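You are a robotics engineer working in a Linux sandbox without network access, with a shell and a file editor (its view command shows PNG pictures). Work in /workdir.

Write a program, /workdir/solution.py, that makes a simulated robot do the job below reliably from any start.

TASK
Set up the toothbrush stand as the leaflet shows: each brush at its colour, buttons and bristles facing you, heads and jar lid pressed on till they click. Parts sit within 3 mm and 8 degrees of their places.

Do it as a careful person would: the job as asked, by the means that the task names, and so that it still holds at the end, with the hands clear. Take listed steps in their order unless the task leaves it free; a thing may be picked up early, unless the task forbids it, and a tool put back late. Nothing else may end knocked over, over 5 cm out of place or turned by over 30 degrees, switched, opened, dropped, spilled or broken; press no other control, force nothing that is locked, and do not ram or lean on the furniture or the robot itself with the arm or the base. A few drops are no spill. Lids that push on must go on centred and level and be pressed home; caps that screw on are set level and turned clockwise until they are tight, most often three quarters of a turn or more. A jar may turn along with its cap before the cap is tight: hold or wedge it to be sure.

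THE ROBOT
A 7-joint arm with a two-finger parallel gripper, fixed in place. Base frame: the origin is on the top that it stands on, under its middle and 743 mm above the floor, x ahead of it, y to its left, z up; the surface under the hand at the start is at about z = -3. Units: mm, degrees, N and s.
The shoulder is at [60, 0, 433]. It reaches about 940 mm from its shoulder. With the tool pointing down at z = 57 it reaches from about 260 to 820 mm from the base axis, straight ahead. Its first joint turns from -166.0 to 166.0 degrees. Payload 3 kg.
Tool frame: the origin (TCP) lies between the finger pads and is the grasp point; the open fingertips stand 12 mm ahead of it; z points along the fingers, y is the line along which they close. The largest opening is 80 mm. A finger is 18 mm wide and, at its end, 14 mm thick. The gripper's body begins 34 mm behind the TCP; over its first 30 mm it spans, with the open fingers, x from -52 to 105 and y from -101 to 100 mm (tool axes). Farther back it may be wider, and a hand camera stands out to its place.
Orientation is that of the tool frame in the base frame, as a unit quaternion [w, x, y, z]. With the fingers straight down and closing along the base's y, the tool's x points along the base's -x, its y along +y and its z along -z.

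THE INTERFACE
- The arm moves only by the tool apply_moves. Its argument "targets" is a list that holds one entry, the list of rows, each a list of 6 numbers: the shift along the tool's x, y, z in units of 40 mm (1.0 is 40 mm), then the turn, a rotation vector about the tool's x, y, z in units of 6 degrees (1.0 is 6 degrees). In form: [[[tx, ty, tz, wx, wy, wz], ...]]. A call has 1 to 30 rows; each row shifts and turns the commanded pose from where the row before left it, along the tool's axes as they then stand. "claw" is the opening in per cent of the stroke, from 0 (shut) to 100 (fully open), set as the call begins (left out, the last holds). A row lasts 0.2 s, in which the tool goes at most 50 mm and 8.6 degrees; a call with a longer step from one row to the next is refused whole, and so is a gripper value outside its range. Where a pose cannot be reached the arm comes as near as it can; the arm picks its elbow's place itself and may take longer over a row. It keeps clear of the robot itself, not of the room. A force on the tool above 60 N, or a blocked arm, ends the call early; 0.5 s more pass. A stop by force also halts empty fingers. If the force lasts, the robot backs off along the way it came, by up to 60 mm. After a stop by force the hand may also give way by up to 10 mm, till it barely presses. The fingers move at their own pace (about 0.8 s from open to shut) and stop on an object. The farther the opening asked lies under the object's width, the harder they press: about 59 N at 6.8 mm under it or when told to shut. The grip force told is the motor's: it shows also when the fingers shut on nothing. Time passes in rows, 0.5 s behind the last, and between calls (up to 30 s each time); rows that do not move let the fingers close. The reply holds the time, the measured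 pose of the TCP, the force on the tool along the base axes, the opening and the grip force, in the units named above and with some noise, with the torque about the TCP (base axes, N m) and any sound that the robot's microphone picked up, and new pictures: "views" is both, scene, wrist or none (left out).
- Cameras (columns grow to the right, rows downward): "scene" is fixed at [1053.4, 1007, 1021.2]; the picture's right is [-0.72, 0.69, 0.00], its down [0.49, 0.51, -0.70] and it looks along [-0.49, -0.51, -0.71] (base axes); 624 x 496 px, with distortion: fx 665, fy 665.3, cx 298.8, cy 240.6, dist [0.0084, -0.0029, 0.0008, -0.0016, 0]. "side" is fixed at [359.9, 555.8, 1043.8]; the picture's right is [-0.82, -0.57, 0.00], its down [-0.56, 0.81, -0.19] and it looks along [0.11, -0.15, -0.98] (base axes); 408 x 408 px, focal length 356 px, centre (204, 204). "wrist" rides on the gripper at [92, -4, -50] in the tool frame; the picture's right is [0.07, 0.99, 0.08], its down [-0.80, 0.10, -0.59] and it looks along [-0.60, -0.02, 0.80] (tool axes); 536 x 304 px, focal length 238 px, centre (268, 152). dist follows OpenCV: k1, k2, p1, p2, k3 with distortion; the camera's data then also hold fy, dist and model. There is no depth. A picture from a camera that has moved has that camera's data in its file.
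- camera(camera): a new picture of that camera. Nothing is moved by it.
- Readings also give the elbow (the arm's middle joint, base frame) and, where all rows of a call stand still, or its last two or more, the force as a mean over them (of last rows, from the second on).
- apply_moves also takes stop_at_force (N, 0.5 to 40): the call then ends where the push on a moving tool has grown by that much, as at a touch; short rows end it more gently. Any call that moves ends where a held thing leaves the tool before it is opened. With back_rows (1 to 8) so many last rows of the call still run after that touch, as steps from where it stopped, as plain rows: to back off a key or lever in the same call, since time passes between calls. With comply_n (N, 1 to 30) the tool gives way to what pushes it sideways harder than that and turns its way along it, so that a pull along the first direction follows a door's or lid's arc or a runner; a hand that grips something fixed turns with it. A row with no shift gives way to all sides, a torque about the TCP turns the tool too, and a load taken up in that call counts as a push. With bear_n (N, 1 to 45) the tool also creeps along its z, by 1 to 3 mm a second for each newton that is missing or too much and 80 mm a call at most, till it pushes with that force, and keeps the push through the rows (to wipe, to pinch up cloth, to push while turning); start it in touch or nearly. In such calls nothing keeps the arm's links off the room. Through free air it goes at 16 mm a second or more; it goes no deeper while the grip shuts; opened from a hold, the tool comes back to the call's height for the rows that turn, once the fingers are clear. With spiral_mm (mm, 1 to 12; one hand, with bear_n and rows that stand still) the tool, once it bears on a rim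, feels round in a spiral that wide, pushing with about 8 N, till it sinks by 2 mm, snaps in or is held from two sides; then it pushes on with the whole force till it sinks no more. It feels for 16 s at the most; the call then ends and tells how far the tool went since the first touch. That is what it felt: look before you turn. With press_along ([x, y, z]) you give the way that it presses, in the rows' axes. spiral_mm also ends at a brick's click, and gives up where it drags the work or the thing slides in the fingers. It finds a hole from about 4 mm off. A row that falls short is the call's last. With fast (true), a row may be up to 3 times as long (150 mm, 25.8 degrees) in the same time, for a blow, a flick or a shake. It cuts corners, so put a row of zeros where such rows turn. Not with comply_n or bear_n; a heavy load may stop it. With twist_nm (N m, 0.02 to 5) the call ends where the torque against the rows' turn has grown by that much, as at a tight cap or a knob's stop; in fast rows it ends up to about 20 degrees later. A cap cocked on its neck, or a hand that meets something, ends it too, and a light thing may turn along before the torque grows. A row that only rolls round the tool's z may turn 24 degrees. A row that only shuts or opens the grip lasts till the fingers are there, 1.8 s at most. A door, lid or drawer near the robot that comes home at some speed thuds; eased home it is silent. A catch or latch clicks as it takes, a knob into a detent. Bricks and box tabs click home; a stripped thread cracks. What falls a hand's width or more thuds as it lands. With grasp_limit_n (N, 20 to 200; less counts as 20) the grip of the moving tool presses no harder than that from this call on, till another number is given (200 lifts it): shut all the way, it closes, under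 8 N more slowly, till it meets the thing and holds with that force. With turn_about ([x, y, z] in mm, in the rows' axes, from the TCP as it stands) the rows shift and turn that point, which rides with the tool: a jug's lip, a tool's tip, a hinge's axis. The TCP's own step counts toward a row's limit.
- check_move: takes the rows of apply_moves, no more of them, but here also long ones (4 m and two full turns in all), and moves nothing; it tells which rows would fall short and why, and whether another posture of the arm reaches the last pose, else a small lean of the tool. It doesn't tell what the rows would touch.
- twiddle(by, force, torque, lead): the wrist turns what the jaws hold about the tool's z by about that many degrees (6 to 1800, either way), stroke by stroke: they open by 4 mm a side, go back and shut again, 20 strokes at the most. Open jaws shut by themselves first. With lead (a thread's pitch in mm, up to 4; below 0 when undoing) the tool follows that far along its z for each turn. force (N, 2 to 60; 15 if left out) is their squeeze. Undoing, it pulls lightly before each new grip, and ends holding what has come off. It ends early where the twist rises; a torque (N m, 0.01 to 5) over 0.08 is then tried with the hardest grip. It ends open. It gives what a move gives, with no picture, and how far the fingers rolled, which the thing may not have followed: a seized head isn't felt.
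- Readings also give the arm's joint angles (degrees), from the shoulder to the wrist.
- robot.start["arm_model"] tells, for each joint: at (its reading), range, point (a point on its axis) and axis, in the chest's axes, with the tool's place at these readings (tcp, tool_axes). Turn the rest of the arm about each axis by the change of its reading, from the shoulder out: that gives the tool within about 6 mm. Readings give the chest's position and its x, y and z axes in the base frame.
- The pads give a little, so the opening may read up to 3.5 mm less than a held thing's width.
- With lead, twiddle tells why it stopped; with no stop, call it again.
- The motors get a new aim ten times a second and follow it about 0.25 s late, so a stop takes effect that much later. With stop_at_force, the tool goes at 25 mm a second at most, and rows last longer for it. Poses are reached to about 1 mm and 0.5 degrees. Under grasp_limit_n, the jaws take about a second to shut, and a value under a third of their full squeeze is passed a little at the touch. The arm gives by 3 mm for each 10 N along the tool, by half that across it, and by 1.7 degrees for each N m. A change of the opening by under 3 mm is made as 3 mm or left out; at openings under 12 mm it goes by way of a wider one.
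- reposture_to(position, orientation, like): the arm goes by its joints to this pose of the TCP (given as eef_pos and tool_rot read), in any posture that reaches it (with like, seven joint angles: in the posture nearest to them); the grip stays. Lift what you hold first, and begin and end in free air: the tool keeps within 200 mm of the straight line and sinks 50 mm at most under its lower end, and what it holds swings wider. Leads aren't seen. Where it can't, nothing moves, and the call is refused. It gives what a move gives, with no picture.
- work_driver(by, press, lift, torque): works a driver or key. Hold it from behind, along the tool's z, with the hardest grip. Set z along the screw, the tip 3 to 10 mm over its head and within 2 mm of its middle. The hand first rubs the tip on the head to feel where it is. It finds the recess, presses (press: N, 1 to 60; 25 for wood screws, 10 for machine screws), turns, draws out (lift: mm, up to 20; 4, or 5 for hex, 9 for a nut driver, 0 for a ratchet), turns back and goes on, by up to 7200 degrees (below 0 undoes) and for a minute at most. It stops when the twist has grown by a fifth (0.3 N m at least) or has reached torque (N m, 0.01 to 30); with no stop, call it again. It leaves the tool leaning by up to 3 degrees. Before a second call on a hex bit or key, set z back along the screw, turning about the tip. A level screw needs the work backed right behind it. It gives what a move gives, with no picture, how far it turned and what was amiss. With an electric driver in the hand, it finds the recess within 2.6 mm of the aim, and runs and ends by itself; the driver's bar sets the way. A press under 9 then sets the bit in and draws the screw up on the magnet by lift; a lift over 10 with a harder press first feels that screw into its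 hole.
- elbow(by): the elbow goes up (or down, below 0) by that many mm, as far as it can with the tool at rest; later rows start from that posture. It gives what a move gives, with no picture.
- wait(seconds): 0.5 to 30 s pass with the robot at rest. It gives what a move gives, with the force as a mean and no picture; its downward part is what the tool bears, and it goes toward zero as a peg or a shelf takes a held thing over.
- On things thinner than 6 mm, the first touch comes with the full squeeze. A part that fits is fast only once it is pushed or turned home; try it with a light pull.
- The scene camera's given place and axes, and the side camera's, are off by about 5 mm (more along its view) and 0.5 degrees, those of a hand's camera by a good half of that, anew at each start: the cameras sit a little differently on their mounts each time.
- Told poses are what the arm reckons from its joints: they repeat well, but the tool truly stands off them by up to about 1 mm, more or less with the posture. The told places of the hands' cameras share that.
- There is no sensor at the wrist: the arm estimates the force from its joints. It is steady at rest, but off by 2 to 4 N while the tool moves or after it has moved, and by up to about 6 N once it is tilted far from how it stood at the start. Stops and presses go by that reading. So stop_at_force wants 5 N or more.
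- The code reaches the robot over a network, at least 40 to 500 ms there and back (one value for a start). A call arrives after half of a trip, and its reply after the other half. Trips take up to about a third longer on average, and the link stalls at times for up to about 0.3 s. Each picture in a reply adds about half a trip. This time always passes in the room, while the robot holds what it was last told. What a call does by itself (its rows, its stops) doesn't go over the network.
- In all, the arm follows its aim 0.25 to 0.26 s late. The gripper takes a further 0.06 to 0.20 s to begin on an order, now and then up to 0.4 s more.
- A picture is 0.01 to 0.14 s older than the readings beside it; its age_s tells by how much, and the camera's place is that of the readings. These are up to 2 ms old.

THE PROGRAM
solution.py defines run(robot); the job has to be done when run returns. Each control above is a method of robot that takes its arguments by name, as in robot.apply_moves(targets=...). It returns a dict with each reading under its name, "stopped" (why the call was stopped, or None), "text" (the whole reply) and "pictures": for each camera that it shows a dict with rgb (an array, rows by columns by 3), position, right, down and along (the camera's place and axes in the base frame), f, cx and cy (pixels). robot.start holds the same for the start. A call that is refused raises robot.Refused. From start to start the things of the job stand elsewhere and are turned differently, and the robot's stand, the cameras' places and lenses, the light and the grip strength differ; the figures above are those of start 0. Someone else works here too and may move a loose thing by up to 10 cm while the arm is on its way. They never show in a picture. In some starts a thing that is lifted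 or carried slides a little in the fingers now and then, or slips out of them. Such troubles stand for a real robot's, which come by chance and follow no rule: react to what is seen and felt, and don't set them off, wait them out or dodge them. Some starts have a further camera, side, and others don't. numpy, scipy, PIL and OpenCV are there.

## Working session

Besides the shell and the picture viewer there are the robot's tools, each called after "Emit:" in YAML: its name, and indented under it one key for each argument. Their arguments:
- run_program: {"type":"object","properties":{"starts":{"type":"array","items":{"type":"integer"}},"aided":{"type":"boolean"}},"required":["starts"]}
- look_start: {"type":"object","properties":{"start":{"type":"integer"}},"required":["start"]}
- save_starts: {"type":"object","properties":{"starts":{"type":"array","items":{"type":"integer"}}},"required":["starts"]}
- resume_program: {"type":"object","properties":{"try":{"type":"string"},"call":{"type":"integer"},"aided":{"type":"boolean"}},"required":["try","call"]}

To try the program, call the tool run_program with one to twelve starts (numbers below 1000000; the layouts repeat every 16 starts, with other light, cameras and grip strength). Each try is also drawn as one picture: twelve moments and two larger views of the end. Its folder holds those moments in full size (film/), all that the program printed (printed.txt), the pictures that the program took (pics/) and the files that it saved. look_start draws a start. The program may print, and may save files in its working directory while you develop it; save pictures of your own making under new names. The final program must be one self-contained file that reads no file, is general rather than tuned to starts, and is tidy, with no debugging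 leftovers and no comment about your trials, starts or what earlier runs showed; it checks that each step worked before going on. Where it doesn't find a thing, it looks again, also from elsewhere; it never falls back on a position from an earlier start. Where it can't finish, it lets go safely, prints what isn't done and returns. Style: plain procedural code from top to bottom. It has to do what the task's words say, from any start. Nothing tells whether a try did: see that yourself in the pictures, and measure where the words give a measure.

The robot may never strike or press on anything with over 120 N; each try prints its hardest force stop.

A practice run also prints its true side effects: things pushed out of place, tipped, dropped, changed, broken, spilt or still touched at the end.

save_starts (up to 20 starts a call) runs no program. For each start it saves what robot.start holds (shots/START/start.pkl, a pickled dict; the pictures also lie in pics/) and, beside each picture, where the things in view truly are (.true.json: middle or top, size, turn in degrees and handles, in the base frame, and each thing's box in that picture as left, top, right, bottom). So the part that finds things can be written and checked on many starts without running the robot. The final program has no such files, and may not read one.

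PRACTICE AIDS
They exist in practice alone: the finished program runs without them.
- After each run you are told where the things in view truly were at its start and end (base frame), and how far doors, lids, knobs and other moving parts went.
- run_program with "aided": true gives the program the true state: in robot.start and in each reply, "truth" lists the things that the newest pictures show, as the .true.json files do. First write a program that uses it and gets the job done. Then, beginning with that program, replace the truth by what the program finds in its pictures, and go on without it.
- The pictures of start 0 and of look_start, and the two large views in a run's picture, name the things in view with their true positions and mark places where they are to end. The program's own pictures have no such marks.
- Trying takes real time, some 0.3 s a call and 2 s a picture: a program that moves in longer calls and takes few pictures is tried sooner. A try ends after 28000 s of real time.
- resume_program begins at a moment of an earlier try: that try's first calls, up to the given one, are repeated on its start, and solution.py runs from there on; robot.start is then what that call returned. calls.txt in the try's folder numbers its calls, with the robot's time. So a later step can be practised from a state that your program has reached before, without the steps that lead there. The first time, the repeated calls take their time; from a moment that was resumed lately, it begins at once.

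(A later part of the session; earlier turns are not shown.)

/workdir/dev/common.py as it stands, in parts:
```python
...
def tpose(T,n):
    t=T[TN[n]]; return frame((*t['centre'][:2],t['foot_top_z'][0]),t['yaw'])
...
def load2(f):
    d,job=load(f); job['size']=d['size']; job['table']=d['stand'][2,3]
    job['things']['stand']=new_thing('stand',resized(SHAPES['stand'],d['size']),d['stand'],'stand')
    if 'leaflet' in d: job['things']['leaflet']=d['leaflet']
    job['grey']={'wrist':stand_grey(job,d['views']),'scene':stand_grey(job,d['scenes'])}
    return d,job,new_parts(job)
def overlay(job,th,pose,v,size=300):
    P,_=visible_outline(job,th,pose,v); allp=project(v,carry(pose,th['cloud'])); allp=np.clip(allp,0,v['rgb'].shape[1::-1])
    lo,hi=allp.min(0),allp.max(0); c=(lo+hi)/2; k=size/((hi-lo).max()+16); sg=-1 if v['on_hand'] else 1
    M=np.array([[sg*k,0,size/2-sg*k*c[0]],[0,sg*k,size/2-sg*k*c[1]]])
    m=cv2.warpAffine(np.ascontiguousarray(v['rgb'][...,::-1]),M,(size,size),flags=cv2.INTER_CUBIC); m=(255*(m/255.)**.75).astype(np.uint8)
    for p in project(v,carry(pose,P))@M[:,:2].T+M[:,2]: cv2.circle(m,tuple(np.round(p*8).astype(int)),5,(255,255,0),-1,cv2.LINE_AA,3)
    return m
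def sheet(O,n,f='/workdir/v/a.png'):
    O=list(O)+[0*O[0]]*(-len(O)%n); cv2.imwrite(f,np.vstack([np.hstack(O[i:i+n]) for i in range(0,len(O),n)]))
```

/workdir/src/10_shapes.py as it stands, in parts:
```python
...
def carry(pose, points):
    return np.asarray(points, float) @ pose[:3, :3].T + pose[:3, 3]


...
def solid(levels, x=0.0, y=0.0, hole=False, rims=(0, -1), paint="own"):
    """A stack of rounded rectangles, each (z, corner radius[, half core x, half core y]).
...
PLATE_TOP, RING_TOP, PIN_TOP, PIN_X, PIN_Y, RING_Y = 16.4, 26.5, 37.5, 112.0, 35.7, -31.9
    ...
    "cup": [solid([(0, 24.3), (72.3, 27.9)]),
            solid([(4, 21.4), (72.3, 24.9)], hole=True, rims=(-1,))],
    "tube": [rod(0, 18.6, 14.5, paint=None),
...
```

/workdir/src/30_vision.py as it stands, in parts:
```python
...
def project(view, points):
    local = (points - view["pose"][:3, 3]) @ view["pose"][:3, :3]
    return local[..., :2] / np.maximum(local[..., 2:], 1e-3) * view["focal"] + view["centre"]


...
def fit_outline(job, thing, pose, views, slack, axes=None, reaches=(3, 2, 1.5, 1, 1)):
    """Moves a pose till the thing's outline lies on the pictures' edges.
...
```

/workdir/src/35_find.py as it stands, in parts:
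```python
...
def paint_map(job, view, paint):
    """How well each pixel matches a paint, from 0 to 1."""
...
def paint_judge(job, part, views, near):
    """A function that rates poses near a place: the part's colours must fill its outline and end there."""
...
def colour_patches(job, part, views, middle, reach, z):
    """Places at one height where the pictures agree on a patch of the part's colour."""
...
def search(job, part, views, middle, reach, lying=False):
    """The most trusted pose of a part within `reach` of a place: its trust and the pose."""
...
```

```bash
cd /workdir && cat src/35_find.py src/40_survey.py
```

```text
# ---------------------------------------------------------------- finding by colour and shape

# Each paint's hue, saturation and brightness against the stand's grey, as (none, full, full, none).
PAINTS = {
    "red": ((-22, -12, 17, 25), (0.42, 0.58, 1, 2), (0.08, 0.2, 9, 10)),
    "yellow": ((30, 38, 58, 68), (0.52, 0.74, 1, 2), (0.1, 0.25, 9, 10)),
    "green": ((68, 85, 145, 160), (0.2, 0.36, 1, 2), (0.08, 0.2, 9, 10)),
    "blue": ((200, 210, 240, 255), (0.26, 0.42, 1, 2), (0.08, 0.2, 9, 10)),
    "teal": ((145, 160, 195, 205), (0.3, 0.48, 1, 2), (0.04, 0.1, 9, 10)),
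    "pink": ((-52, -38, -4, 5), (0.2, 0.3, 0.56, 0.68), (0.15, 0.3, 9, 10)),
    "orange": ((8, 15, 31, 38), (0.46, 0.62, 1, 2), (0.25, 0.55, 9, 10)),
    "bamboo": ((14, 24, 46, 56), (0.18, 0.3, 0.58, 0.7), (0.35, 0.65, 9, 10)),
    "white": ((-99, -98, 398, 399), (-2, -1, 0.15, 0.28), (0.4, 0.85, 9, 10)),
}
# For each kind: the height and radius of its clearest patch of colour, and the turn after which it looks the same.
LOOKS = {"rail": (15, 20, 360), "handle": (95, 11, 0), "head": (14, 5, 360), "cup": (50, 24, 0),
         "tube": (55, 12, 180), "timer": (65, 11, 0), "jar": (32, 20, 0), "lid": (13, 19, 0)}


def paint_map(job, view, paint):
    """How well each pixel matches a paint, from 0 to 1."""
    if paint not in view:
        grey = job["grey"]["wrist" if view["on_hand"] else "scene"]
        hue, saturation, brightness = cv2.split(cv2.cvtColor(np.float32(view["rgb"] / grey), cv2.COLOR_RGB2HSV))
        values = (hue + 70) % 360 - 70, saturation, brightness
        view[paint] = np.float32(np.prod([np.interp(v, limits, (0, 1, 1, 0))
                                          for v, limits in zip(values, PAINTS[paint])], axis=0))
    return view[paint]


def stand_grey(job, views):
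    """The colour of the stand's plate, which shows a camera's colour cast."""
    points = np.array([(x, y, PLATE_TOP) for x in range(-90, 91, 6) for y in range(10, 61, 10)]) * job["size"]
    points = carry(job["things"]["stand"]["pose"], points)
    colours = np.vstack([pick_out(view["rgb"], project(view, points)) for view in views])
    return np.median(colours[colours.min(axis=1) > 0], axis=0)


def free_pixels(view, things):
    """The open pixels of a picture, less those that these things cover."""
    free = open_pixels(view).copy()
    for thing in things:
        points = carry(thing["pose"], thing["cloud"])
        points = points[(points - view["pose"][:3, 3]) @ view["pose"][:3, 2] > 20]
        if len(points) and thing["name"] != "robot":
            hull = cv2.convexHull(project(view, points).round().astype(np.int32))
            cv2.fillConvexPoly(free, hull, 0)
            cv2.polylines(free, [hull], True, 0, 3)
    return free


def paint_judge(job, part, views, near):
    """A function that rates poses near a place: the part's colours must fill its outline and end there."""
    layers = []
    for view in views:
        eye = view["pose"][:3, 3]
        ball = near + np.array(list(product((-12, 12), (-12, 12), (-part["middle"][2] / 2, 0, part["middle"][2]))))
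        if pick_out(open_pixels(view), project(view, ball)).any():
            masked = [t for t in others(job, part) if hidden([t], ball, eye).mean() > (0.4 if t["low"][0] < -99 else 0)
                      or (t["colour"] == part["colour"] and t["name"] != part.get("base"))]
            free = free_pixels(view, masked)
            layers.append((view, np.dstack([free * paint_map(job, view, paint) for paint in (part["colour"], "white")] + [free])))
    points, normals, paints = part["samples"]
    own = paints == "own"

    def rate(poses):
        poses = np.array(poses)
        placed = points @ poses[:, :3, :3].transpose(0, 2, 1) + poses[:, None, :3, 3]
        turned = normals @ poses[:, :3, :3].transpose(0, 2, 1)
        sums = np.zeros((4, len(poses)))
        for view, layer in layers:
            to_eye = view["pose"][:3, 3] - placed
            pixel = np.linalg.norm(view["pose"][:3, 3] - near) / view["focal"][0]
            facing = (unit(to_eye) * turned).sum(axis=2)
            inner = pick_out(layer, project(view, placed)) * np.maximum(facing, 0)[..., None]
            outer = pick_out(layer, project(view, placed + (2 + 1.5 * pixel) * turned)[:, own])
            outer *= np.maximum(0.35 - np.abs(facing[:, own]), 0)[..., None]
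            sums += np.array([np.where(own, inner[..., 0], inner[..., 1]).sum(1), inner[..., 2].sum(1),
                              outer[..., 0].sum(1), outer[..., 2].sum(1)]) / max(pixel, 1)
        return sums[0] / (sums[1] + 0.02 * len(points)) - 0.6 * sums[2] / (sums[3] + 0.1)

    return rate


def climb(rate, pose, spread, axes):
    """The best-rated pose near this one, by a shrinking random search along and about `axes`."""
    dice, best = np.random.default_rng(0), np.zeros(6)
    for shrink in (1, 0.6, 0.35, 0.2):
        steps = np.vstack([best, best + shrink * dice.normal(size=(70, 6)) * spread])
        poses = [axes @ small_move(step) @ inverse(axes) @ pose for step in steps]
        rates = rate(poses)
        best = steps[rates.argmax()]
    return poses[rates.argmax()]


def edge_field(views, grid, known=()):
    """The edges that the pictures agree on in a level plane, as doubled directions."""
    field, seen = 0, 0
    for view in views:
        pixels = project(view, grid)
        flat = cv2.GaussianBlur(np.log(pick_out(view["rgb"], pixels) + np.float32(20)), None, 0.7)
        shown = cv2.erode(pick_out(free_pixels(view, known), pixels), np.ones((5, 5)))
        doubled = ((cv2.Sobel(flat, -1, 1, 0) + 1j * cv2.Sobel(flat, -1, 0, 1)) ** 2).sum(axis=2)
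        field, seen = field + shown * doubled / (np.abs(doubled) + 0.1), seen + shown
    field /= seen + 0.15 * len(views)
    return cv2.GaussianBlur(np.dstack([field.real, field.imag]).astype(np.float32), None, 1.0)


def match_from_above(views, shape, middle, reach, floor, known=()):
    """The upright pose at which a flat shape's top edges match the pictures best, and how well."""
    spacing, top = 2.5, shape[0]["levels"][-1, 0]
    grid = table_grid(middle, reach + 165, floor + top, spacing)
    field = edge_field(views, grid, known)
    points, outward = (np.vstack(column) for column in zip(*(loop_of(piece, top, spacing) for piece in shape)))
    half = int(np.linalg.norm(points[:, :2], axis=1).max() / spacing) + 2
    best = (-1.0, None)
    for yaw in range(0, 360, 3) if shape[0]["levels"][0, 2] else (0,):
        pattern = np.zeros((2 * half + 1, 2 * half + 1, 2), np.float32)
        column, row = (carry(frame(yaw=yaw), points)[:, :2] / spacing + half).round().astype(int).T
        doubled = 2 * np.radians(bearing(outward) + yaw)
        np.add.at(pattern, (row, column), np.column_stack([np.cos(doubled), np.sin(doubled)]) / len(points))
        _, match, _, (column, row) = cv2.minMaxLoc(cv2.matchTemplate(field, pattern, cv2.TM_CCORR))
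        if match > best[0]:
            best = match, frame((*grid[row + half, column + half, :2], floor), yaw)
    return best[1], best[0]


def colour_patches(job, part, views, middle, reach, z):
    """Places at one height where the pictures agree on a patch of the part's colour."""
    spacing = 3.0
    grid = table_grid(middle, reach, z, spacing)
    total = 0
    for view in views:
        free = free_pixels(view, others(job, part))
        total = total + pick_out(np.dstack([free * paint_map(job, view, part["colour"]), free]), project(view, grid))
    share = total[..., 0] / (total[..., 1] + 0.1 * len(views))
    blur = 0.6 * LOOKS[part["kind"]][1] / spacing
    standing_out = cv2.GaussianBlur(share, None, blur) - 0.8 * cv2.GaussianBlur(share, None, 3 * blur)
    peaks = (standing_out == maximum_filter(standing_out, 7)) & (standing_out > 0.04)
    return grid[peaks][np.argsort(-standing_out[peaks])[:5]]


def guesses(job, part, views, middle, reach, lying):
    """Groups of likely poses of a part that stands or lies on a board or on the table."""
    height, _, period = LOOKS[part["kind"]]
    height *= job["size"]
    for floor in (job["table"] + BOARD_TOP * job["size"], job["table"]):
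        if part["kind"] in ("rail", "lid") or (part["kind"] == "jar" and not lying):
            shape = [piece for piece in part["shape"] if piece["levels"][-1, 0] > part["high"][2] - 1]
            pose = match_from_above(views, shape, middle, reach, floor, others(job, part))[0]
            flip = frame((0, 0, part["high"][2]), roll=180) if lying else np.eye(4)
            yield [pose @ frame(yaw=yaw) @ flip for yaw in (0, 180)]
        if part["kind"] != "rail" and not lying:
            for patch in colour_patches(job, part, views, middle, reach, floor + height):
                yield [frame(patch - (0, 0, height), yaw) for yaw in range(0, period or 1, 15)]
        elif part["kind"] != "rail":
            radius = max(piece["levels"][0, 1] for piece in part["shape"])
            for patch in colour_patches(job, part, views, middle, reach, floor + radius):
                yield [frame(patch, heading, 90) @ frame((0, 0, -height), yaw)
                       for heading in range(0, 360, 10) for yaw in range(0, period or 1, 90)]


def measure(job, part, views, poses, spread, slack):
    """Refines the best of some poses by colour, then by outline. Gives its trust (0 to 1) and the pose."""
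    rate = paint_judge(job, part, views, np.mean([carry(pose, part["middle"]) for pose in poses], axis=0))
    rates = rate(poses)
    pose = poses[rates.argmax()]
    if rates.max() < 0.08:
        return 0.0, pose
    if any(spread):
        pose = climb(rate, pose, spread, frame(carry(pose, part["middle"])))
    pose, support, _ = fit_outline(job, part, pose, views, slack, frame(carry(pose, part["middle"])))
    return support * np.clip(rate([pose])[0] / 0.5, 0, 1), pose


def search(job, part, views, middle, reach, lying=False):
    """The most trusted pose of a part within `reach` of a place: its trust and the pose."""
    turns = lying or LOOKS[part["kind"]][2] > 0
    spread = (0,) if part["kind"] in ("rail", "lid") else (3 + 6 * lying, 3 + 6 * lying, 0, 0, 0, 8 * turns)
    slack = (3, 3, 1, 3 * lying, 3 * lying, 6 * turns)
    best = (0.0, None)
    for poses in guesses(job, part, views, middle, reach, lying):
        best = max(best, measure(job, part, views, poses, spread, slack), key=lambda found: found[0])
        if best[0] > SURE:
            break
    return best


def button_side(job, handle, views):
    """Turns a handle's pose so that its button is where the pictures show it, else where they could not look."""
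    angles = np.arange(0, 360, 2)
    outward = np.column_stack([np.sin(np.radians(angles)), -np.cos(np.radians(angles)), 0 * angles])
    local = (13.6 * outward + np.outer(np.arange(48, 82, 4), (0, 0, 1))[:, None]) * job["size"]
    points, outward = carry(handle["pose"], local), outward @ handle["pose"][:3, :3].T
    votes, weights = 0, 0
    for view in views:
        eye, pixels = view["pose"][:3, 3], project(view, points)
        to_eye = eye - points
        across = to_eye - (to_eye @ handle["pose"][:3, 2])[..., None] * handle["pose"][:3, 2]
        weight = np.maximum((unit(across) * outward).sum(axis=2) - 0.5, 0) * pick_out(open_pixels(view), pixels)
        weight *= ~hidden(others(job, handle), points.reshape(-1, 3), eye).reshape(weight.shape)
        weight *= view["focal"][0] * np.linalg.norm(across, axis=2) / (to_eye ** 2).sum(axis=2)
        coloured = pick_out(paint_map(job, view, handle["colour"]), pixels)
        votes, weights = votes + (weight * (1 - 2 * coloured)).mean(axis=0), weights + weight.mean(axis=0)
    evidence = votes / (weights + 0.01)
    apart = np.abs(wrap(angles[:, None] - angles))
    on_button = (apart <= 22) @ evidence / 23
    best = (on_button + 0.002 * np.maximum(1 - apart / 120, 0) @ evidence).argmax()
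    handle["pose"] = handle["pose"] @ frame(yaw=angles[best])
    handle["button_seen"] = on_button[best] > 0.45


# ---------------------------------------------------------------- the survey

def new_job(robot):
    job = {"robot": robot, "clicks": 0, "held": None, "grip": None, "table": 0.0, "size": 1.0,
           "camera_error": np.eye(4), "things": {"robot": new_thing("robot", ROBOT_MOUNT, np.eye(4), spacing=14)}}
    note(job, robot.start)
    job["first_tool"] = job["tool"]
    job["shoulder"] = np.add(robot.start["chest position"], robot.start["arm_model"]["point"][0])
    job["mount"] = inverse(job["tool"]) @ new_view(job, robot.start["pictures"]["wrist"], True)["told"]
    job["hand"] = new_thing("hand", hand_shape(job["mount"][:3, 3]), spacing=25)
    return job


def new_parts(job):
    """The loose parts in the leaflet's order, each with the name of what it goes on."""
    listed = [("rail", "white", "stand")] + [("handle", colour, "rail") for colour in BRUSH_COLOURS]
    listed += [("head", colour, colour + " handle") for colour in BRUSH_COLOURS]
    listed += [("cup", "teal", "stand"), ("tube", "pink", "stand"), ("timer", "orange", "stand"),
               ("jar", "white", "stand"), ("lid", "bamboo", "jar")]
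    parts = []
    for kind, colour, base in listed:
        name = f"{colour} {kind}" if colour in BRUSH_COLOURS else kind
        part = new_thing(name, resized(SHAPES[kind], job["size"]), None, kind, colour)
        points, normals, paints = surface_of(part["shape"], 2.0)
        chosen = np.random.default_rng(0).permutation(np.flatnonzero((paints == "own") | (paints == "white")))[:260]
        part.update(base=base, samples=(points[chosen], normals[chosen], paints[chosen]), button_seen=False)
        job["things"][name] = part
        parts.append(part)
    return parts


def outward_at(job, place):
    return bearing(place - job["shoulder"])


def first_usable(job, tools, gap):
    """The first of some tool poses that is in reach and has room round it."""
    angles, spare = postures(job, tools)
    cloud = obstacles(job)
    for tool, reachable in zip(tools, (spare > 4) & (arm_room(job, angles, cloud) > 15)):
        if reachable and hand_room(job, tool, gap, cloud) >= TRAVEL_ROOM:
            return tool
    raise Trouble("no pose for a picture is in reach")


def look_at(job, target, side, lean, distance):
    """A picture of a point, from as near the wished direction and distance as the arm can get."""
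    changes = sorted(product(range(-170, 181, 10), (0, -12, 12, -24), (0, 50, 110)),
                     key=lambda c: abs(c[0]) + 1.5 * abs(c[1]) + 0.4 * c[2])
    tools = [view_pose(job, target, side + a, lean + b, distance + c) for a, b, c in changes]
    travel(job, first_usable(job, tools, 80), 80)
    return snap(job)


def spot_leaflet(job, places):
    """The leaflet as a slab through the features that lie in one steep plane above the table."""
    heights = places[:, 2] - job["table"]
    places = places[(heights > 25) & (heights < LEAFLET_HEIGHT)]
    best = places[:0]
    for a, b, c in np.random.default_rng(0).choice(places, (600, 3)) if len(places) else ():
        normal = unit(np.cross(b - a, c - a))
        inside = places[np.abs((places - a) @ normal) < 5]
        if 0.3 < abs(normal[2]) < 0.7 and len(inside) > len(best):
            best = inside
    if len(best) < 15:
        return None
    middle = best.mean(axis=0)
    back = np.linalg.svd(best - middle, full_matrices=False)[2][2]
    back *= -np.sign(back[2])
    pose = frame(middle, bearing(back) - 90, 0, np.degrees(np.arcsin(back[2])))
    left, right = np.percentile(carry(inverse(pose), best)[:, 0], (2, 98))
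    half_width = max(LEAFLET_WIDTH - 10 - (right - left) / 2, LEAFLET_WIDTH / 2)
    pose = pose @ frame(((left + right) / 2, 0, (job["table"] - middle[2]) / pose[2, 2]))
    return new_thing("leaflet", [block(0, LEAFLET_HEIGHT / pose[2, 2], half_width, 2)], pose, spacing=10)


def survey_stand(job):
    """Finds the stand, the table's height, the parts' size and the leaflet, from above all that may be there."""
    scene = new_view(job, job["robot"].start["pictures"]["scene"], False)
    eye, along = scene["pose"][:3, 3], scene["pose"][:3, 2]
    middle = eye - along * eye[2] / along[2]
    pose, match = match_from_above([scene], SHAPES["stand"], middle, 350, 0)
    views = []
    for turn in (0, 30, -30):
        target = pose[:3, 3] if match > 0.35 else middle
        job["table"] = LEAFLET_HEIGHT + 40
        for side, lean in ((100, 15), (170, 35), (240, 25), (305, 10), (365, 22)):
            views.append(look_at(job, target, outward_at(job, target) + side + turn, lean, 420))
        places = calibrate(job, views)
        pose, match = match_from_above(views, SHAPES["stand"], target, 350, 0)
        stand = new_thing("stand", SHAPES["stand"])
        pose, support, job["size"] = fit_outline(job, stand, pose, views, (5, 5, 8, 0, 0, 3, 4),
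                                                 reaches=(5, 4, 3, 3, 2, 2, 1.5, 1))
        job["table"] = pose[2, 3]
        leaflet = spot_leaflet(job, places)
        if support > 0.4 and leaflet:
            job["things"]["stand"] = new_thing("stand", resized(SHAPES["stand"], job["size"]), pose, "stand")
            job["things"]["leaflet"] = leaflet
            return views
    raise Trouble("the stand and its leaflet were not found")
```

```bash
cd /workdir && cat dev/common.py dev/ex4.py dev/t_find.py
```

```text
import sys,pickle,glob,time,types,os
os.environ.setdefault('OMP_NUM_THREADS','1'); os.environ.setdefault('OPENBLAS_NUM_THREADS','1')
for f in sorted(glob.glob('/workdir/src/[1-9]*.py')): exec(compile(open(f).read(),f,'exec'))
np.set_printoptions(precision=2,suppress=True,linewidth=190)
TN={'rail':'white brush rail','cup':'teal rinsing cup','tube':'pink toothpaste tube','timer':'orange sand timer','jar':'white floss pick jar','lid':'bamboo jar lid','stand':'toothbrush stand'}
for c in BRUSH_COLOURS:
    for k in ('handle','head'): TN[f'{c} {k}']=f'{c} toothbrush {k}'
def tpose(T,n):
    t=T[TN[n]]; return frame((*t['centre'][:2],t['foot_top_z'][0]),t['yaw'])
def load(f):
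    d=pickle.load(open(f,'rb')); job=new_job(types.SimpleNamespace(start=d['start']))
    return d,job
SURV=sorted(glob.glob('/workdir/runs/00[56]_*/survey.pkl'))
def load2(f):
    d,job=load(f); job['size']=d['size']; job['table']=d['stand'][2,3]
    job['things']['stand']=new_thing('stand',resized(SHAPES['stand'],d['size']),d['stand'],'stand')
    if 'leaflet' in d: job['things']['leaflet']=d['leaflet']
    job['grey']={'wrist':stand_grey(job,d['views']),'scene':stand_grey(job,d['scenes'])}
    return d,job,new_parts(job)
def overlay(job,th,pose,v,size=300):
    P,_=visible_outline(job,th,pose,v); allp=project(v,carry(pose,th['cloud'])); allp=np.clip(allp,0,v['rgb'].shape[1::-1])
    lo,hi=allp.min(0),allp.max(0); c=(lo+hi)/2; k=size/((hi-lo).max()+16); sg=-1 if v['on_hand'] else 1
    M=np.array([[sg*k,0,size/2-sg*k*c[0]],[0,sg*k,size/2-sg*k*c[1]]])
    m=cv2.warpAffine(np.ascontiguousarray(v['rgb'][...,::-1]),M,(size,size),flags=cv2.INTER_CUBIC); m=(255*(m/255.)**.75).astype(np.uint8)
    for p in project(v,carry(pose,P))@M[:,:2].T+M[:,2]: cv2.circle(m,tuple(np.round(p*8).astype(int)),5,(255,255,0),-1,cv2.LINE_AA,3)
    return m
def sheet(O,n,f='/workdir/v/a.png'):
    O=list(O)+[0*O[0]]*(-len(O)%n); cv2.imwrite(f,np.vstack([np.hstack(O[i:i+n]) for i in range(0,len(O),n)]))
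import pickle
np.set_printoptions(precision=2,suppress=True,linewidth=170)
def slim(v): return {k:v[k] for k in ('rgb','told','on_hand','pose','tool','gap','focal','centre')}
def run(robot):
    job=new_job(robot)
    T={t['name']:t for t in robot.start['truth']}
    log=[]
    global note
    old=note
    def note(job,r):
        for t in r.get('truth') or []: T[t['name']]=t
        log.append(r['text'])
        return old(job,r)
    views=survey_stand(job)
    st=job['things']['stand']; L=job['things']['leaflet']
    res=['stand',st['pose'][:3,3],yaw_of(st['pose']),job['size'],'leaflet',L['pose'][:3,3],yaw_of(L['pose']),tilt_of(L['pose']),L['high'],'cam',job['camera_error'][:3,3],turn_of(job['camera_error'])]
    scenes=[snap(job,'scene')]
    for key,sides in ((('toothbrush h',),((290,5),(220,10),(110,5))),(('cup','tube','timer','jar','rail'),((300,10),(200,25),(110,10)))):
        c=np.mean([t['centre'] for n,t in T.items() if any(k in n for k in key)],0)
        for side,lean in sides:
            views.append(look_at(job,c,outward_at(job,c)+side,lean,290))
        if len(key)==1:
            scenes.append(snap(job,'scene'))
            c=st['pose'][:3,3]
            for side,lean in ((130,25),(230,5)): views.append(look_at(job,c,outward_at(job,c)+side,lean,230))
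    places=calibrate(job,views)
    print('cam2',job['camera_error'][:3,3],turn_of(job['camera_error']),len(places))
    pickle.dump(dict(start=robot.start,views=[slim(v) for v in views],scenes=[slim(v) for v in scenes],truth=T,log=log,leaflet=L,stand=st['pose'],size=job['size']),open('survey.pkl','wb'))
exec(open('/workdir/dev/common.py').read())
for f in sorted(glob.glob('/workdir/dev/surv_*.pkl'))[int(sys.argv[1])::2]:
    d,job,parts=load2(f); V=d['views'] if len(sys.argv)<3 else d['views'][:5]+d['scenes'][:1]
    out=[]; t=time.time()
    for p in sorted(parts,key=lambda p:-np.prod(p['high']-p['low'])):
        tr,pose=search(job,p,V,d['stand'][:3,3],560); T=tpose(d['truth'],p['name'])
        if pose is None: out.append(f"{p['name']}:NONE"); continue
        p['pose']=pose
        if p['kind']=='handle': button_side(job,p,V); pose=p['pose']
        e=np.linalg.norm(pose[:3,3]-T[:3,3]); y=wrap(yaw_of(pose)-yaw_of(T))
        if p['kind']=='tube': y=wrap(2*y)/2
        out.append(f"{p['name'][0]+p['kind'][:4] if ' ' in p['name'] else p['name']}:{tr:.2f},{e:.1f}"+(f",{y:.0f}" if p['kind'] in('handle','head','tube','rail') else '')+('?' if p['kind']=='handle' and not p['button_seen'] else ''))
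    print(f[-7:-4],round(time.time()-t),' '.join(out),flush=True)
```

View /workdir/start0/pics/000_scene.png

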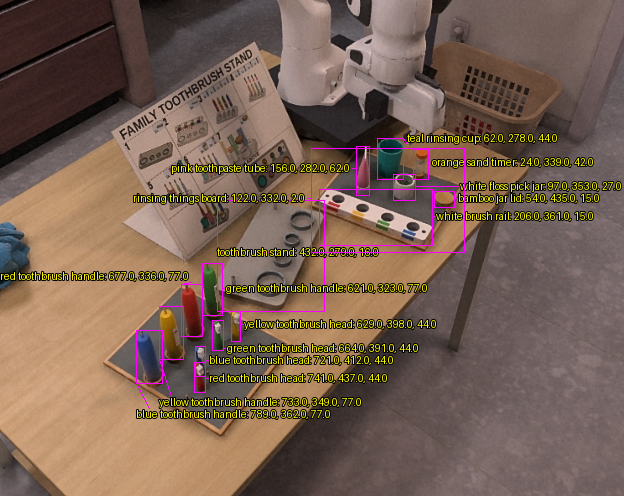

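```bash
cd /workdir && (python dev/t_find.py 0 x > /tmp/a.txt 2>&1 & python dev/t_find.py 1 x > /tmp/b.txt 2>&1; wait; cat /tmp/a.txt /tmp/b.txt)
```

```text
_17 13 cup:0.28,14.0 rail:0.82,1.1,-1 tube:0.65,6.6,-12 rhand:0.36,30.9,-143 yhand:0.44,16.2,147? ghand:0.48,12.4,175? bhand:0.43,29.8,47? jar:0.71,1.2 timer:0.54,11.5 lid:0.71,1.0 rhead:0.47,12.1,-9 yhead:0.40,23.1,-54 ghead:0.62,1.0,-47 bhead:0.65,3.3,-11
v_2 13 cup:0.18,33.4 rail:0.69,0.4,-0 tube:0.47,2.8,-45 rhand:0.36,3.1,-18 yhand:0.48,2.7,161 ghand:0.57,6.2,17 bhand:0.49,19.0,-107 jar:0.75,1.2 timer:0.47,2.1 lid:0.67,2.3 rhead:0.67,2.2,7 yhead:0.57,0.9,6 ghead:0.27,26.8,1 bhead:0.76,0.9,9
_21 9 cup:0.87,10.0 rail:0.85,0.8,0 tube:0.76,11.3,7 rhand:0.48,35.3,-12? yhand:0.77,0.7,-3 ghand:0.57,6.6,-64 bhand:0.67,6.0,2 jar:0.79,8.5 timer:0.69,8.6 lid:0.69,10.8 rhead:0.74,2.4,-17 yhead:0.76,2.2,-8 ghead:0.83,2.3,2 bhead:0.81,2.4,4
_23 12 cup:0.18,36.0 rail:0.82,0.5,0 tube:0.54,13.1,-9 rhand:0.63,5.6,21? yhand:0.67,6.4,-45? ghand:0.46,5.1,118 bhand:0.68,5.6,-29 jar:0.63,1.0 timer:0.75,10.2 lid:0.58,13.2 rhead:0.69,10.0,9 yhead:0.68,4.9,3 ghead:0.74,2.2,1 bhead:0.68,5.1,0
_29 12 cup:0.68,11.8 rail:0.81,0.8,0 tube:0.51,5.7,5 rhand:0.34,18.2,-44 yhand:0.46,16.4,99? ghand:0.54,6.6,-42 bhand:0.58,5.1,136 jar:0.40,1.6 timer:0.66,2.4 lid:0.61,1.8 rhead:0.78,1.4,-1 yhead:0.66,12.2,-1 ghead:0.33,38.2,70 bhead:0.45,533.6,-150
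_19 8 cup:0.08,20.1 rail:0.96,1.4,0 tube:0.89,0.3,0 rhand:0.72,0.5,-3? yhand:0.84,0.6,-6? ghand:0.83,0.6,-3 bhand:0.43,16.7,5 jar:0.81,0.6 timer:0.34,28.2 lid:0.80,0.6 rhead:0.95,3.0,-0 yhead:0.86,1.1,6 ghead:0.90,1.8,-13 bhead:0.80,2.1,-16
_20 11 cup:0.33,11.2 rail:0.82,1.1,-0 tube:0.58,2.3,12 rhand:0.57,35.6,4? yhand:0.57,28.1,3? ghand:0.70,21.0,95? bhand:0.55,25.8,-9 jar:0.45,1.1 timer:0.40,14.8 lid:0.65,17.3 rhead:0.69,27.1,-29 yhead:0.79,2.4,1 ghead:0.78,2.1,-2 bhead:0.74,1.4,10
_22 15 cup:0.28,3.7 rail:0.68,1.9,0 tube:0.63,1.6,-11 rhand:0.63,1.1,-5 yhand:0.30,18.5,-62 ghand:0.46,8.8,2 bhand:0.62,14.7,144? jar:0.58,1.3 timer:0.64,13.1 lid:0.51,18.2 rhead:0.45,2.9,3 yhead:0.74,2.2,-19 ghead:0.72,3.0,-9 bhead:0.53,14.5,15
_28 9 cup:0.54,17.6 rail:0.82,1.2,0 tube:0.60,17.8,-0 rhand:0.55,7.0,23? yhand:0.74,12.0,-5? ghand:0.56,8.9,-81 bhand:0.58,12.2,6? jar:0.82,10.2 timer:0.85,10.1 lid:0.66,19.3 rhead:0.69,4.6,2 yhead:0.71,2.1,1 ghead:0.56,14.7,4 bhead:0.78,2.1,-3
v_8 11 cup:0.43,6.9 rail:0.85,2.6,-1 tube:0.77,1.8,-0 rhand:0.80,1.0,-2? yhand:0.73,20.3,-0 ghand:0.62,17.8,-50 bhand:0.76,0.8,-2 jar:0.54,1.0 timer:0.44,12.5 lid:0.63,1.6 rhead:0.81,3.5,4 yhead:0.86,16.0,-10 ghead:0.80,3.2,2 bhead:0.86,1.1,3
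```

```bash
cd /workdir && cat > dev/t_cup.py <<'E'
exec(open('/workdir/dev/common.py').read())
O=[]
for f in ('dev/surv_19.pkl','dev/surv_2.pkl'):
    d,job,parts=load2(f); V=d['views']; p=job['things']['cup']; T=tpose(d['truth'],'cup')
    print(T[:3,3],colour_patches(job,p,V,d['stand'][:3,3],560,job['table']+9.6+50))
    rate=paint_judge(job,p,V,carry(T,p['middle'])); print(rate([T]),fit_outline(job,p,T,V,(3,3,1))[1])
    tr,pose=search(job,p,V,d['stand'][:3,3],560); print(tr,pose[:3,3],rate([pose]))
    for v in V[:5]+V[-3:]:
        O.append(overlay(job,p,T,v,180))
    for v in V[:5]+V[-3:]:
        O.append(overlay(job,p,T,dict(v,rgb=np.uint8(255*np.dstack([paint_map(job,v,'teal')]*3))),180))
sheet(O,8)
E
python dev/t_cup.py
```

```text
[220. 354.   2.] [[ 205.86  350.5    52.29]
 [ 619.86 -351.5    52.29]]
[0.25] 0.8642148
0.22510355740123641 [215.36 353.38  -5.84] [0.23]
[181. 497.   7.] [[ 166.26  506.53   55.38]
 [ 247.26  236.53   55.38]
 [ 331.26   83.53   55.38]
 [ 358.26 -315.47   55.38]]
[0.25] 0.70569265
0.06408573172720446 [167.73 512.58  -5.65] [0.21]
```

View /workdir/v/a.png

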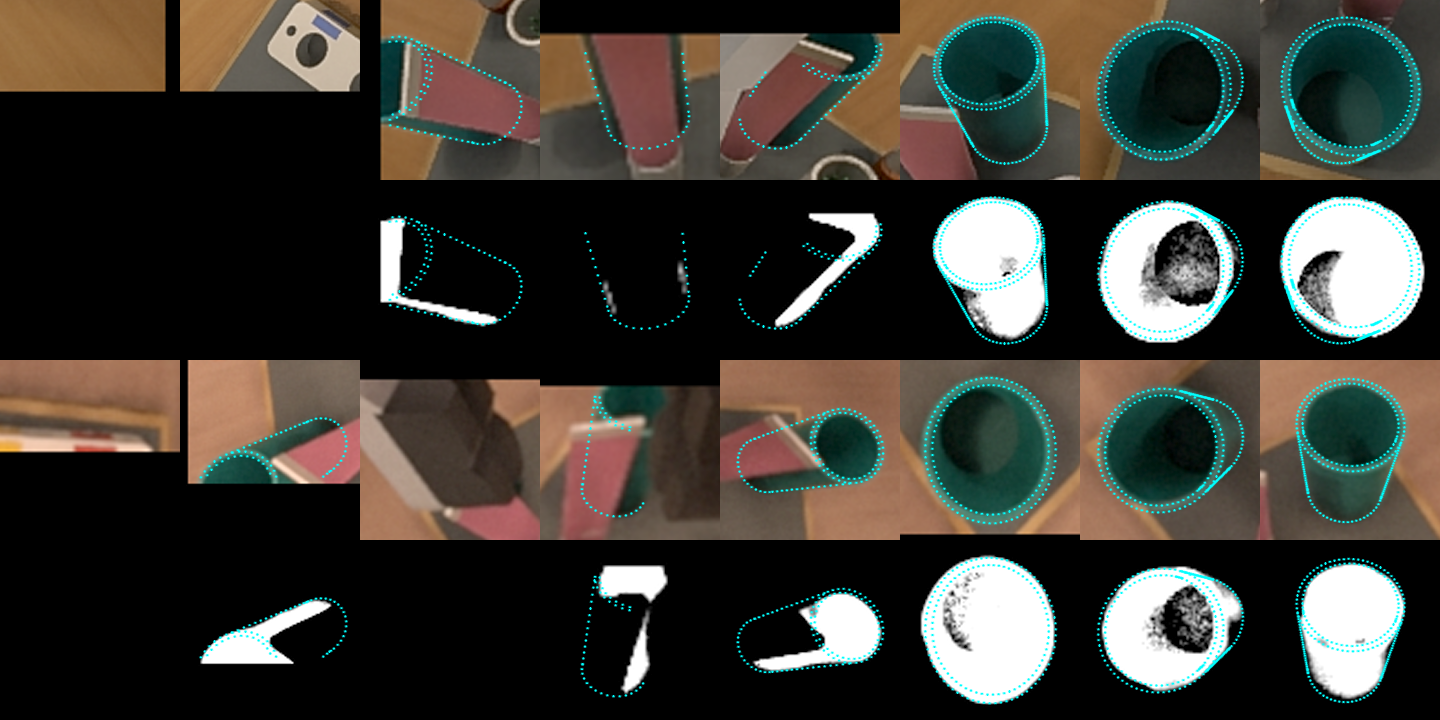

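```bash
cd /workdir && python - <<'E'
import re
s=open('src/10_shapes.py').read()
s=s.replace('solid([(4, 21.4), (72.3, 24.9)], hole=True, rims=(-1,))]','solid([(4, 21.4), (72.3, 24.9)], hole=True, rims=(-1,), paint="inside")]')
open('src/10_shapes.py','w').write(s)
s=open('src/35_find.py').read()
s=s.replace('np.where(own, inner[..., 0], inner[..., 1])','np.where(white, inner[..., 1], inner[..., 0])').replace('    own = paints == "own"\n','    own, white = paints == "own", paints == "white"\n')
open('src/35_find.py','w').write(s)
s=open('src/40_survey.py').read()
s=s.replace('np.flatnonzero((paints == "own") | (paints == "white"))','np.flatnonzero([p in ("own", "inside", "white") for p in paints])')
open('src/40_survey.py','w').write(s)
E
python dev/t_cup.py
cat > dev/t_pin.py <<'E'
exec(open('/workdir/dev/common.py').read())
C=[]
for f in sorted(glob.glob('/workdir/dev/surv_*.pkl')):
    d,job,parts=load2(f)
    for v in d['views']:
        for x in (-PIN_X,PIN_X):
            P=carry(d['stand'],np.array([x,PIN_Y,30])*d['size']); px=project(v,P); e=v['pose'][:3,3]-P
            if 20<px[0]<516 and 20<px[1]<284: C.append((np.hypot(*e[:2])/np.linalg.norm(e)/((P-v['pose'][:3,3])@v['pose'][:3,2])*v['focal'][0],v,px))
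C.sort(key=lambda c:-c[0]); O=[]
for s,v,px in C[:18]:
    x,y=px.round().astype(int); O.append(cv2.resize(v['rgb'][y-20:y+20,x-20:x+20,::-1][::-1,::-1],(240,240),interpolation=cv2.INTER_CUBIC))
sheet(O,6)
E
python dev/t_pin.py
```

```text
[220. 354.   2.] [[ 205.86  350.5    52.29]
 [ 619.86 -351.5    52.29]]
[0.39] 0.8642148
0.6469853542474283 [219.5  353.74   2.57] [0.37]
[181. 497.   7.] [[ 166.26  506.53   55.38]
 [ 247.26  236.53   55.38]
 [ 331.26   83.53   55.38]
 [ 358.26 -315.47   55.38]]
[0.41] 0.70569265
0.2475219280210133 [181.07 501.78   5.06] [0.42]
```

View /workdir/v/a.png

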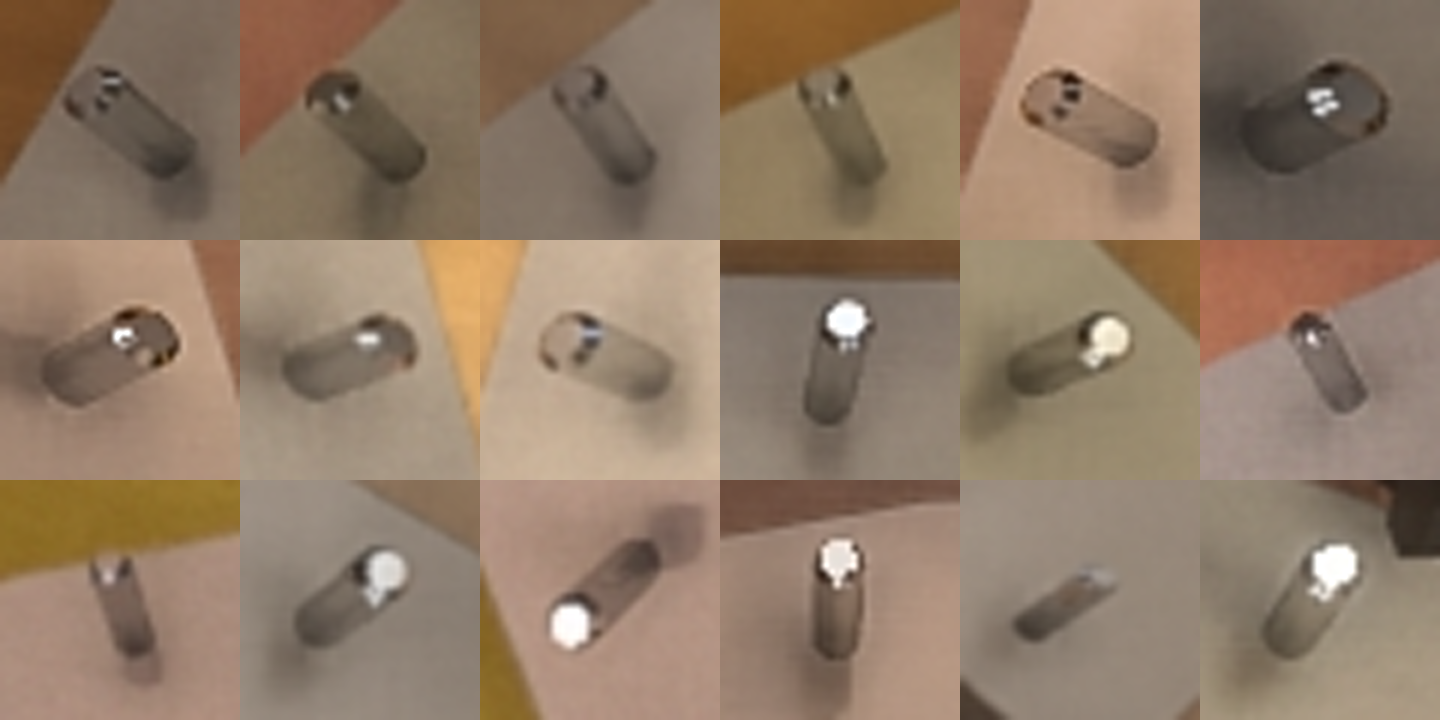

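```bash
cd /workdir && python - <<'E'
import cv2,glob,numpy as np
O=[]
for i in range(16):
    f=glob.glob(f'shots/{i}/pics/*scene.png')
    if f:
        m=cv2.imread(f[0]); m=cv2.resize(m,(468,372),interpolation=cv2.INTER_AREA); cv2.putText(m,str(i),(5,25),0,0.8,(0,255,255),2); O.append(m)
O+= [0*O[0]]*(-len(O)%4)
cv2.imwrite('v/a.png',np.vstack([np.hstack(O[i:i+4]) for i in range(0,len(O),4)]))
E
```

```text
(no output)
```

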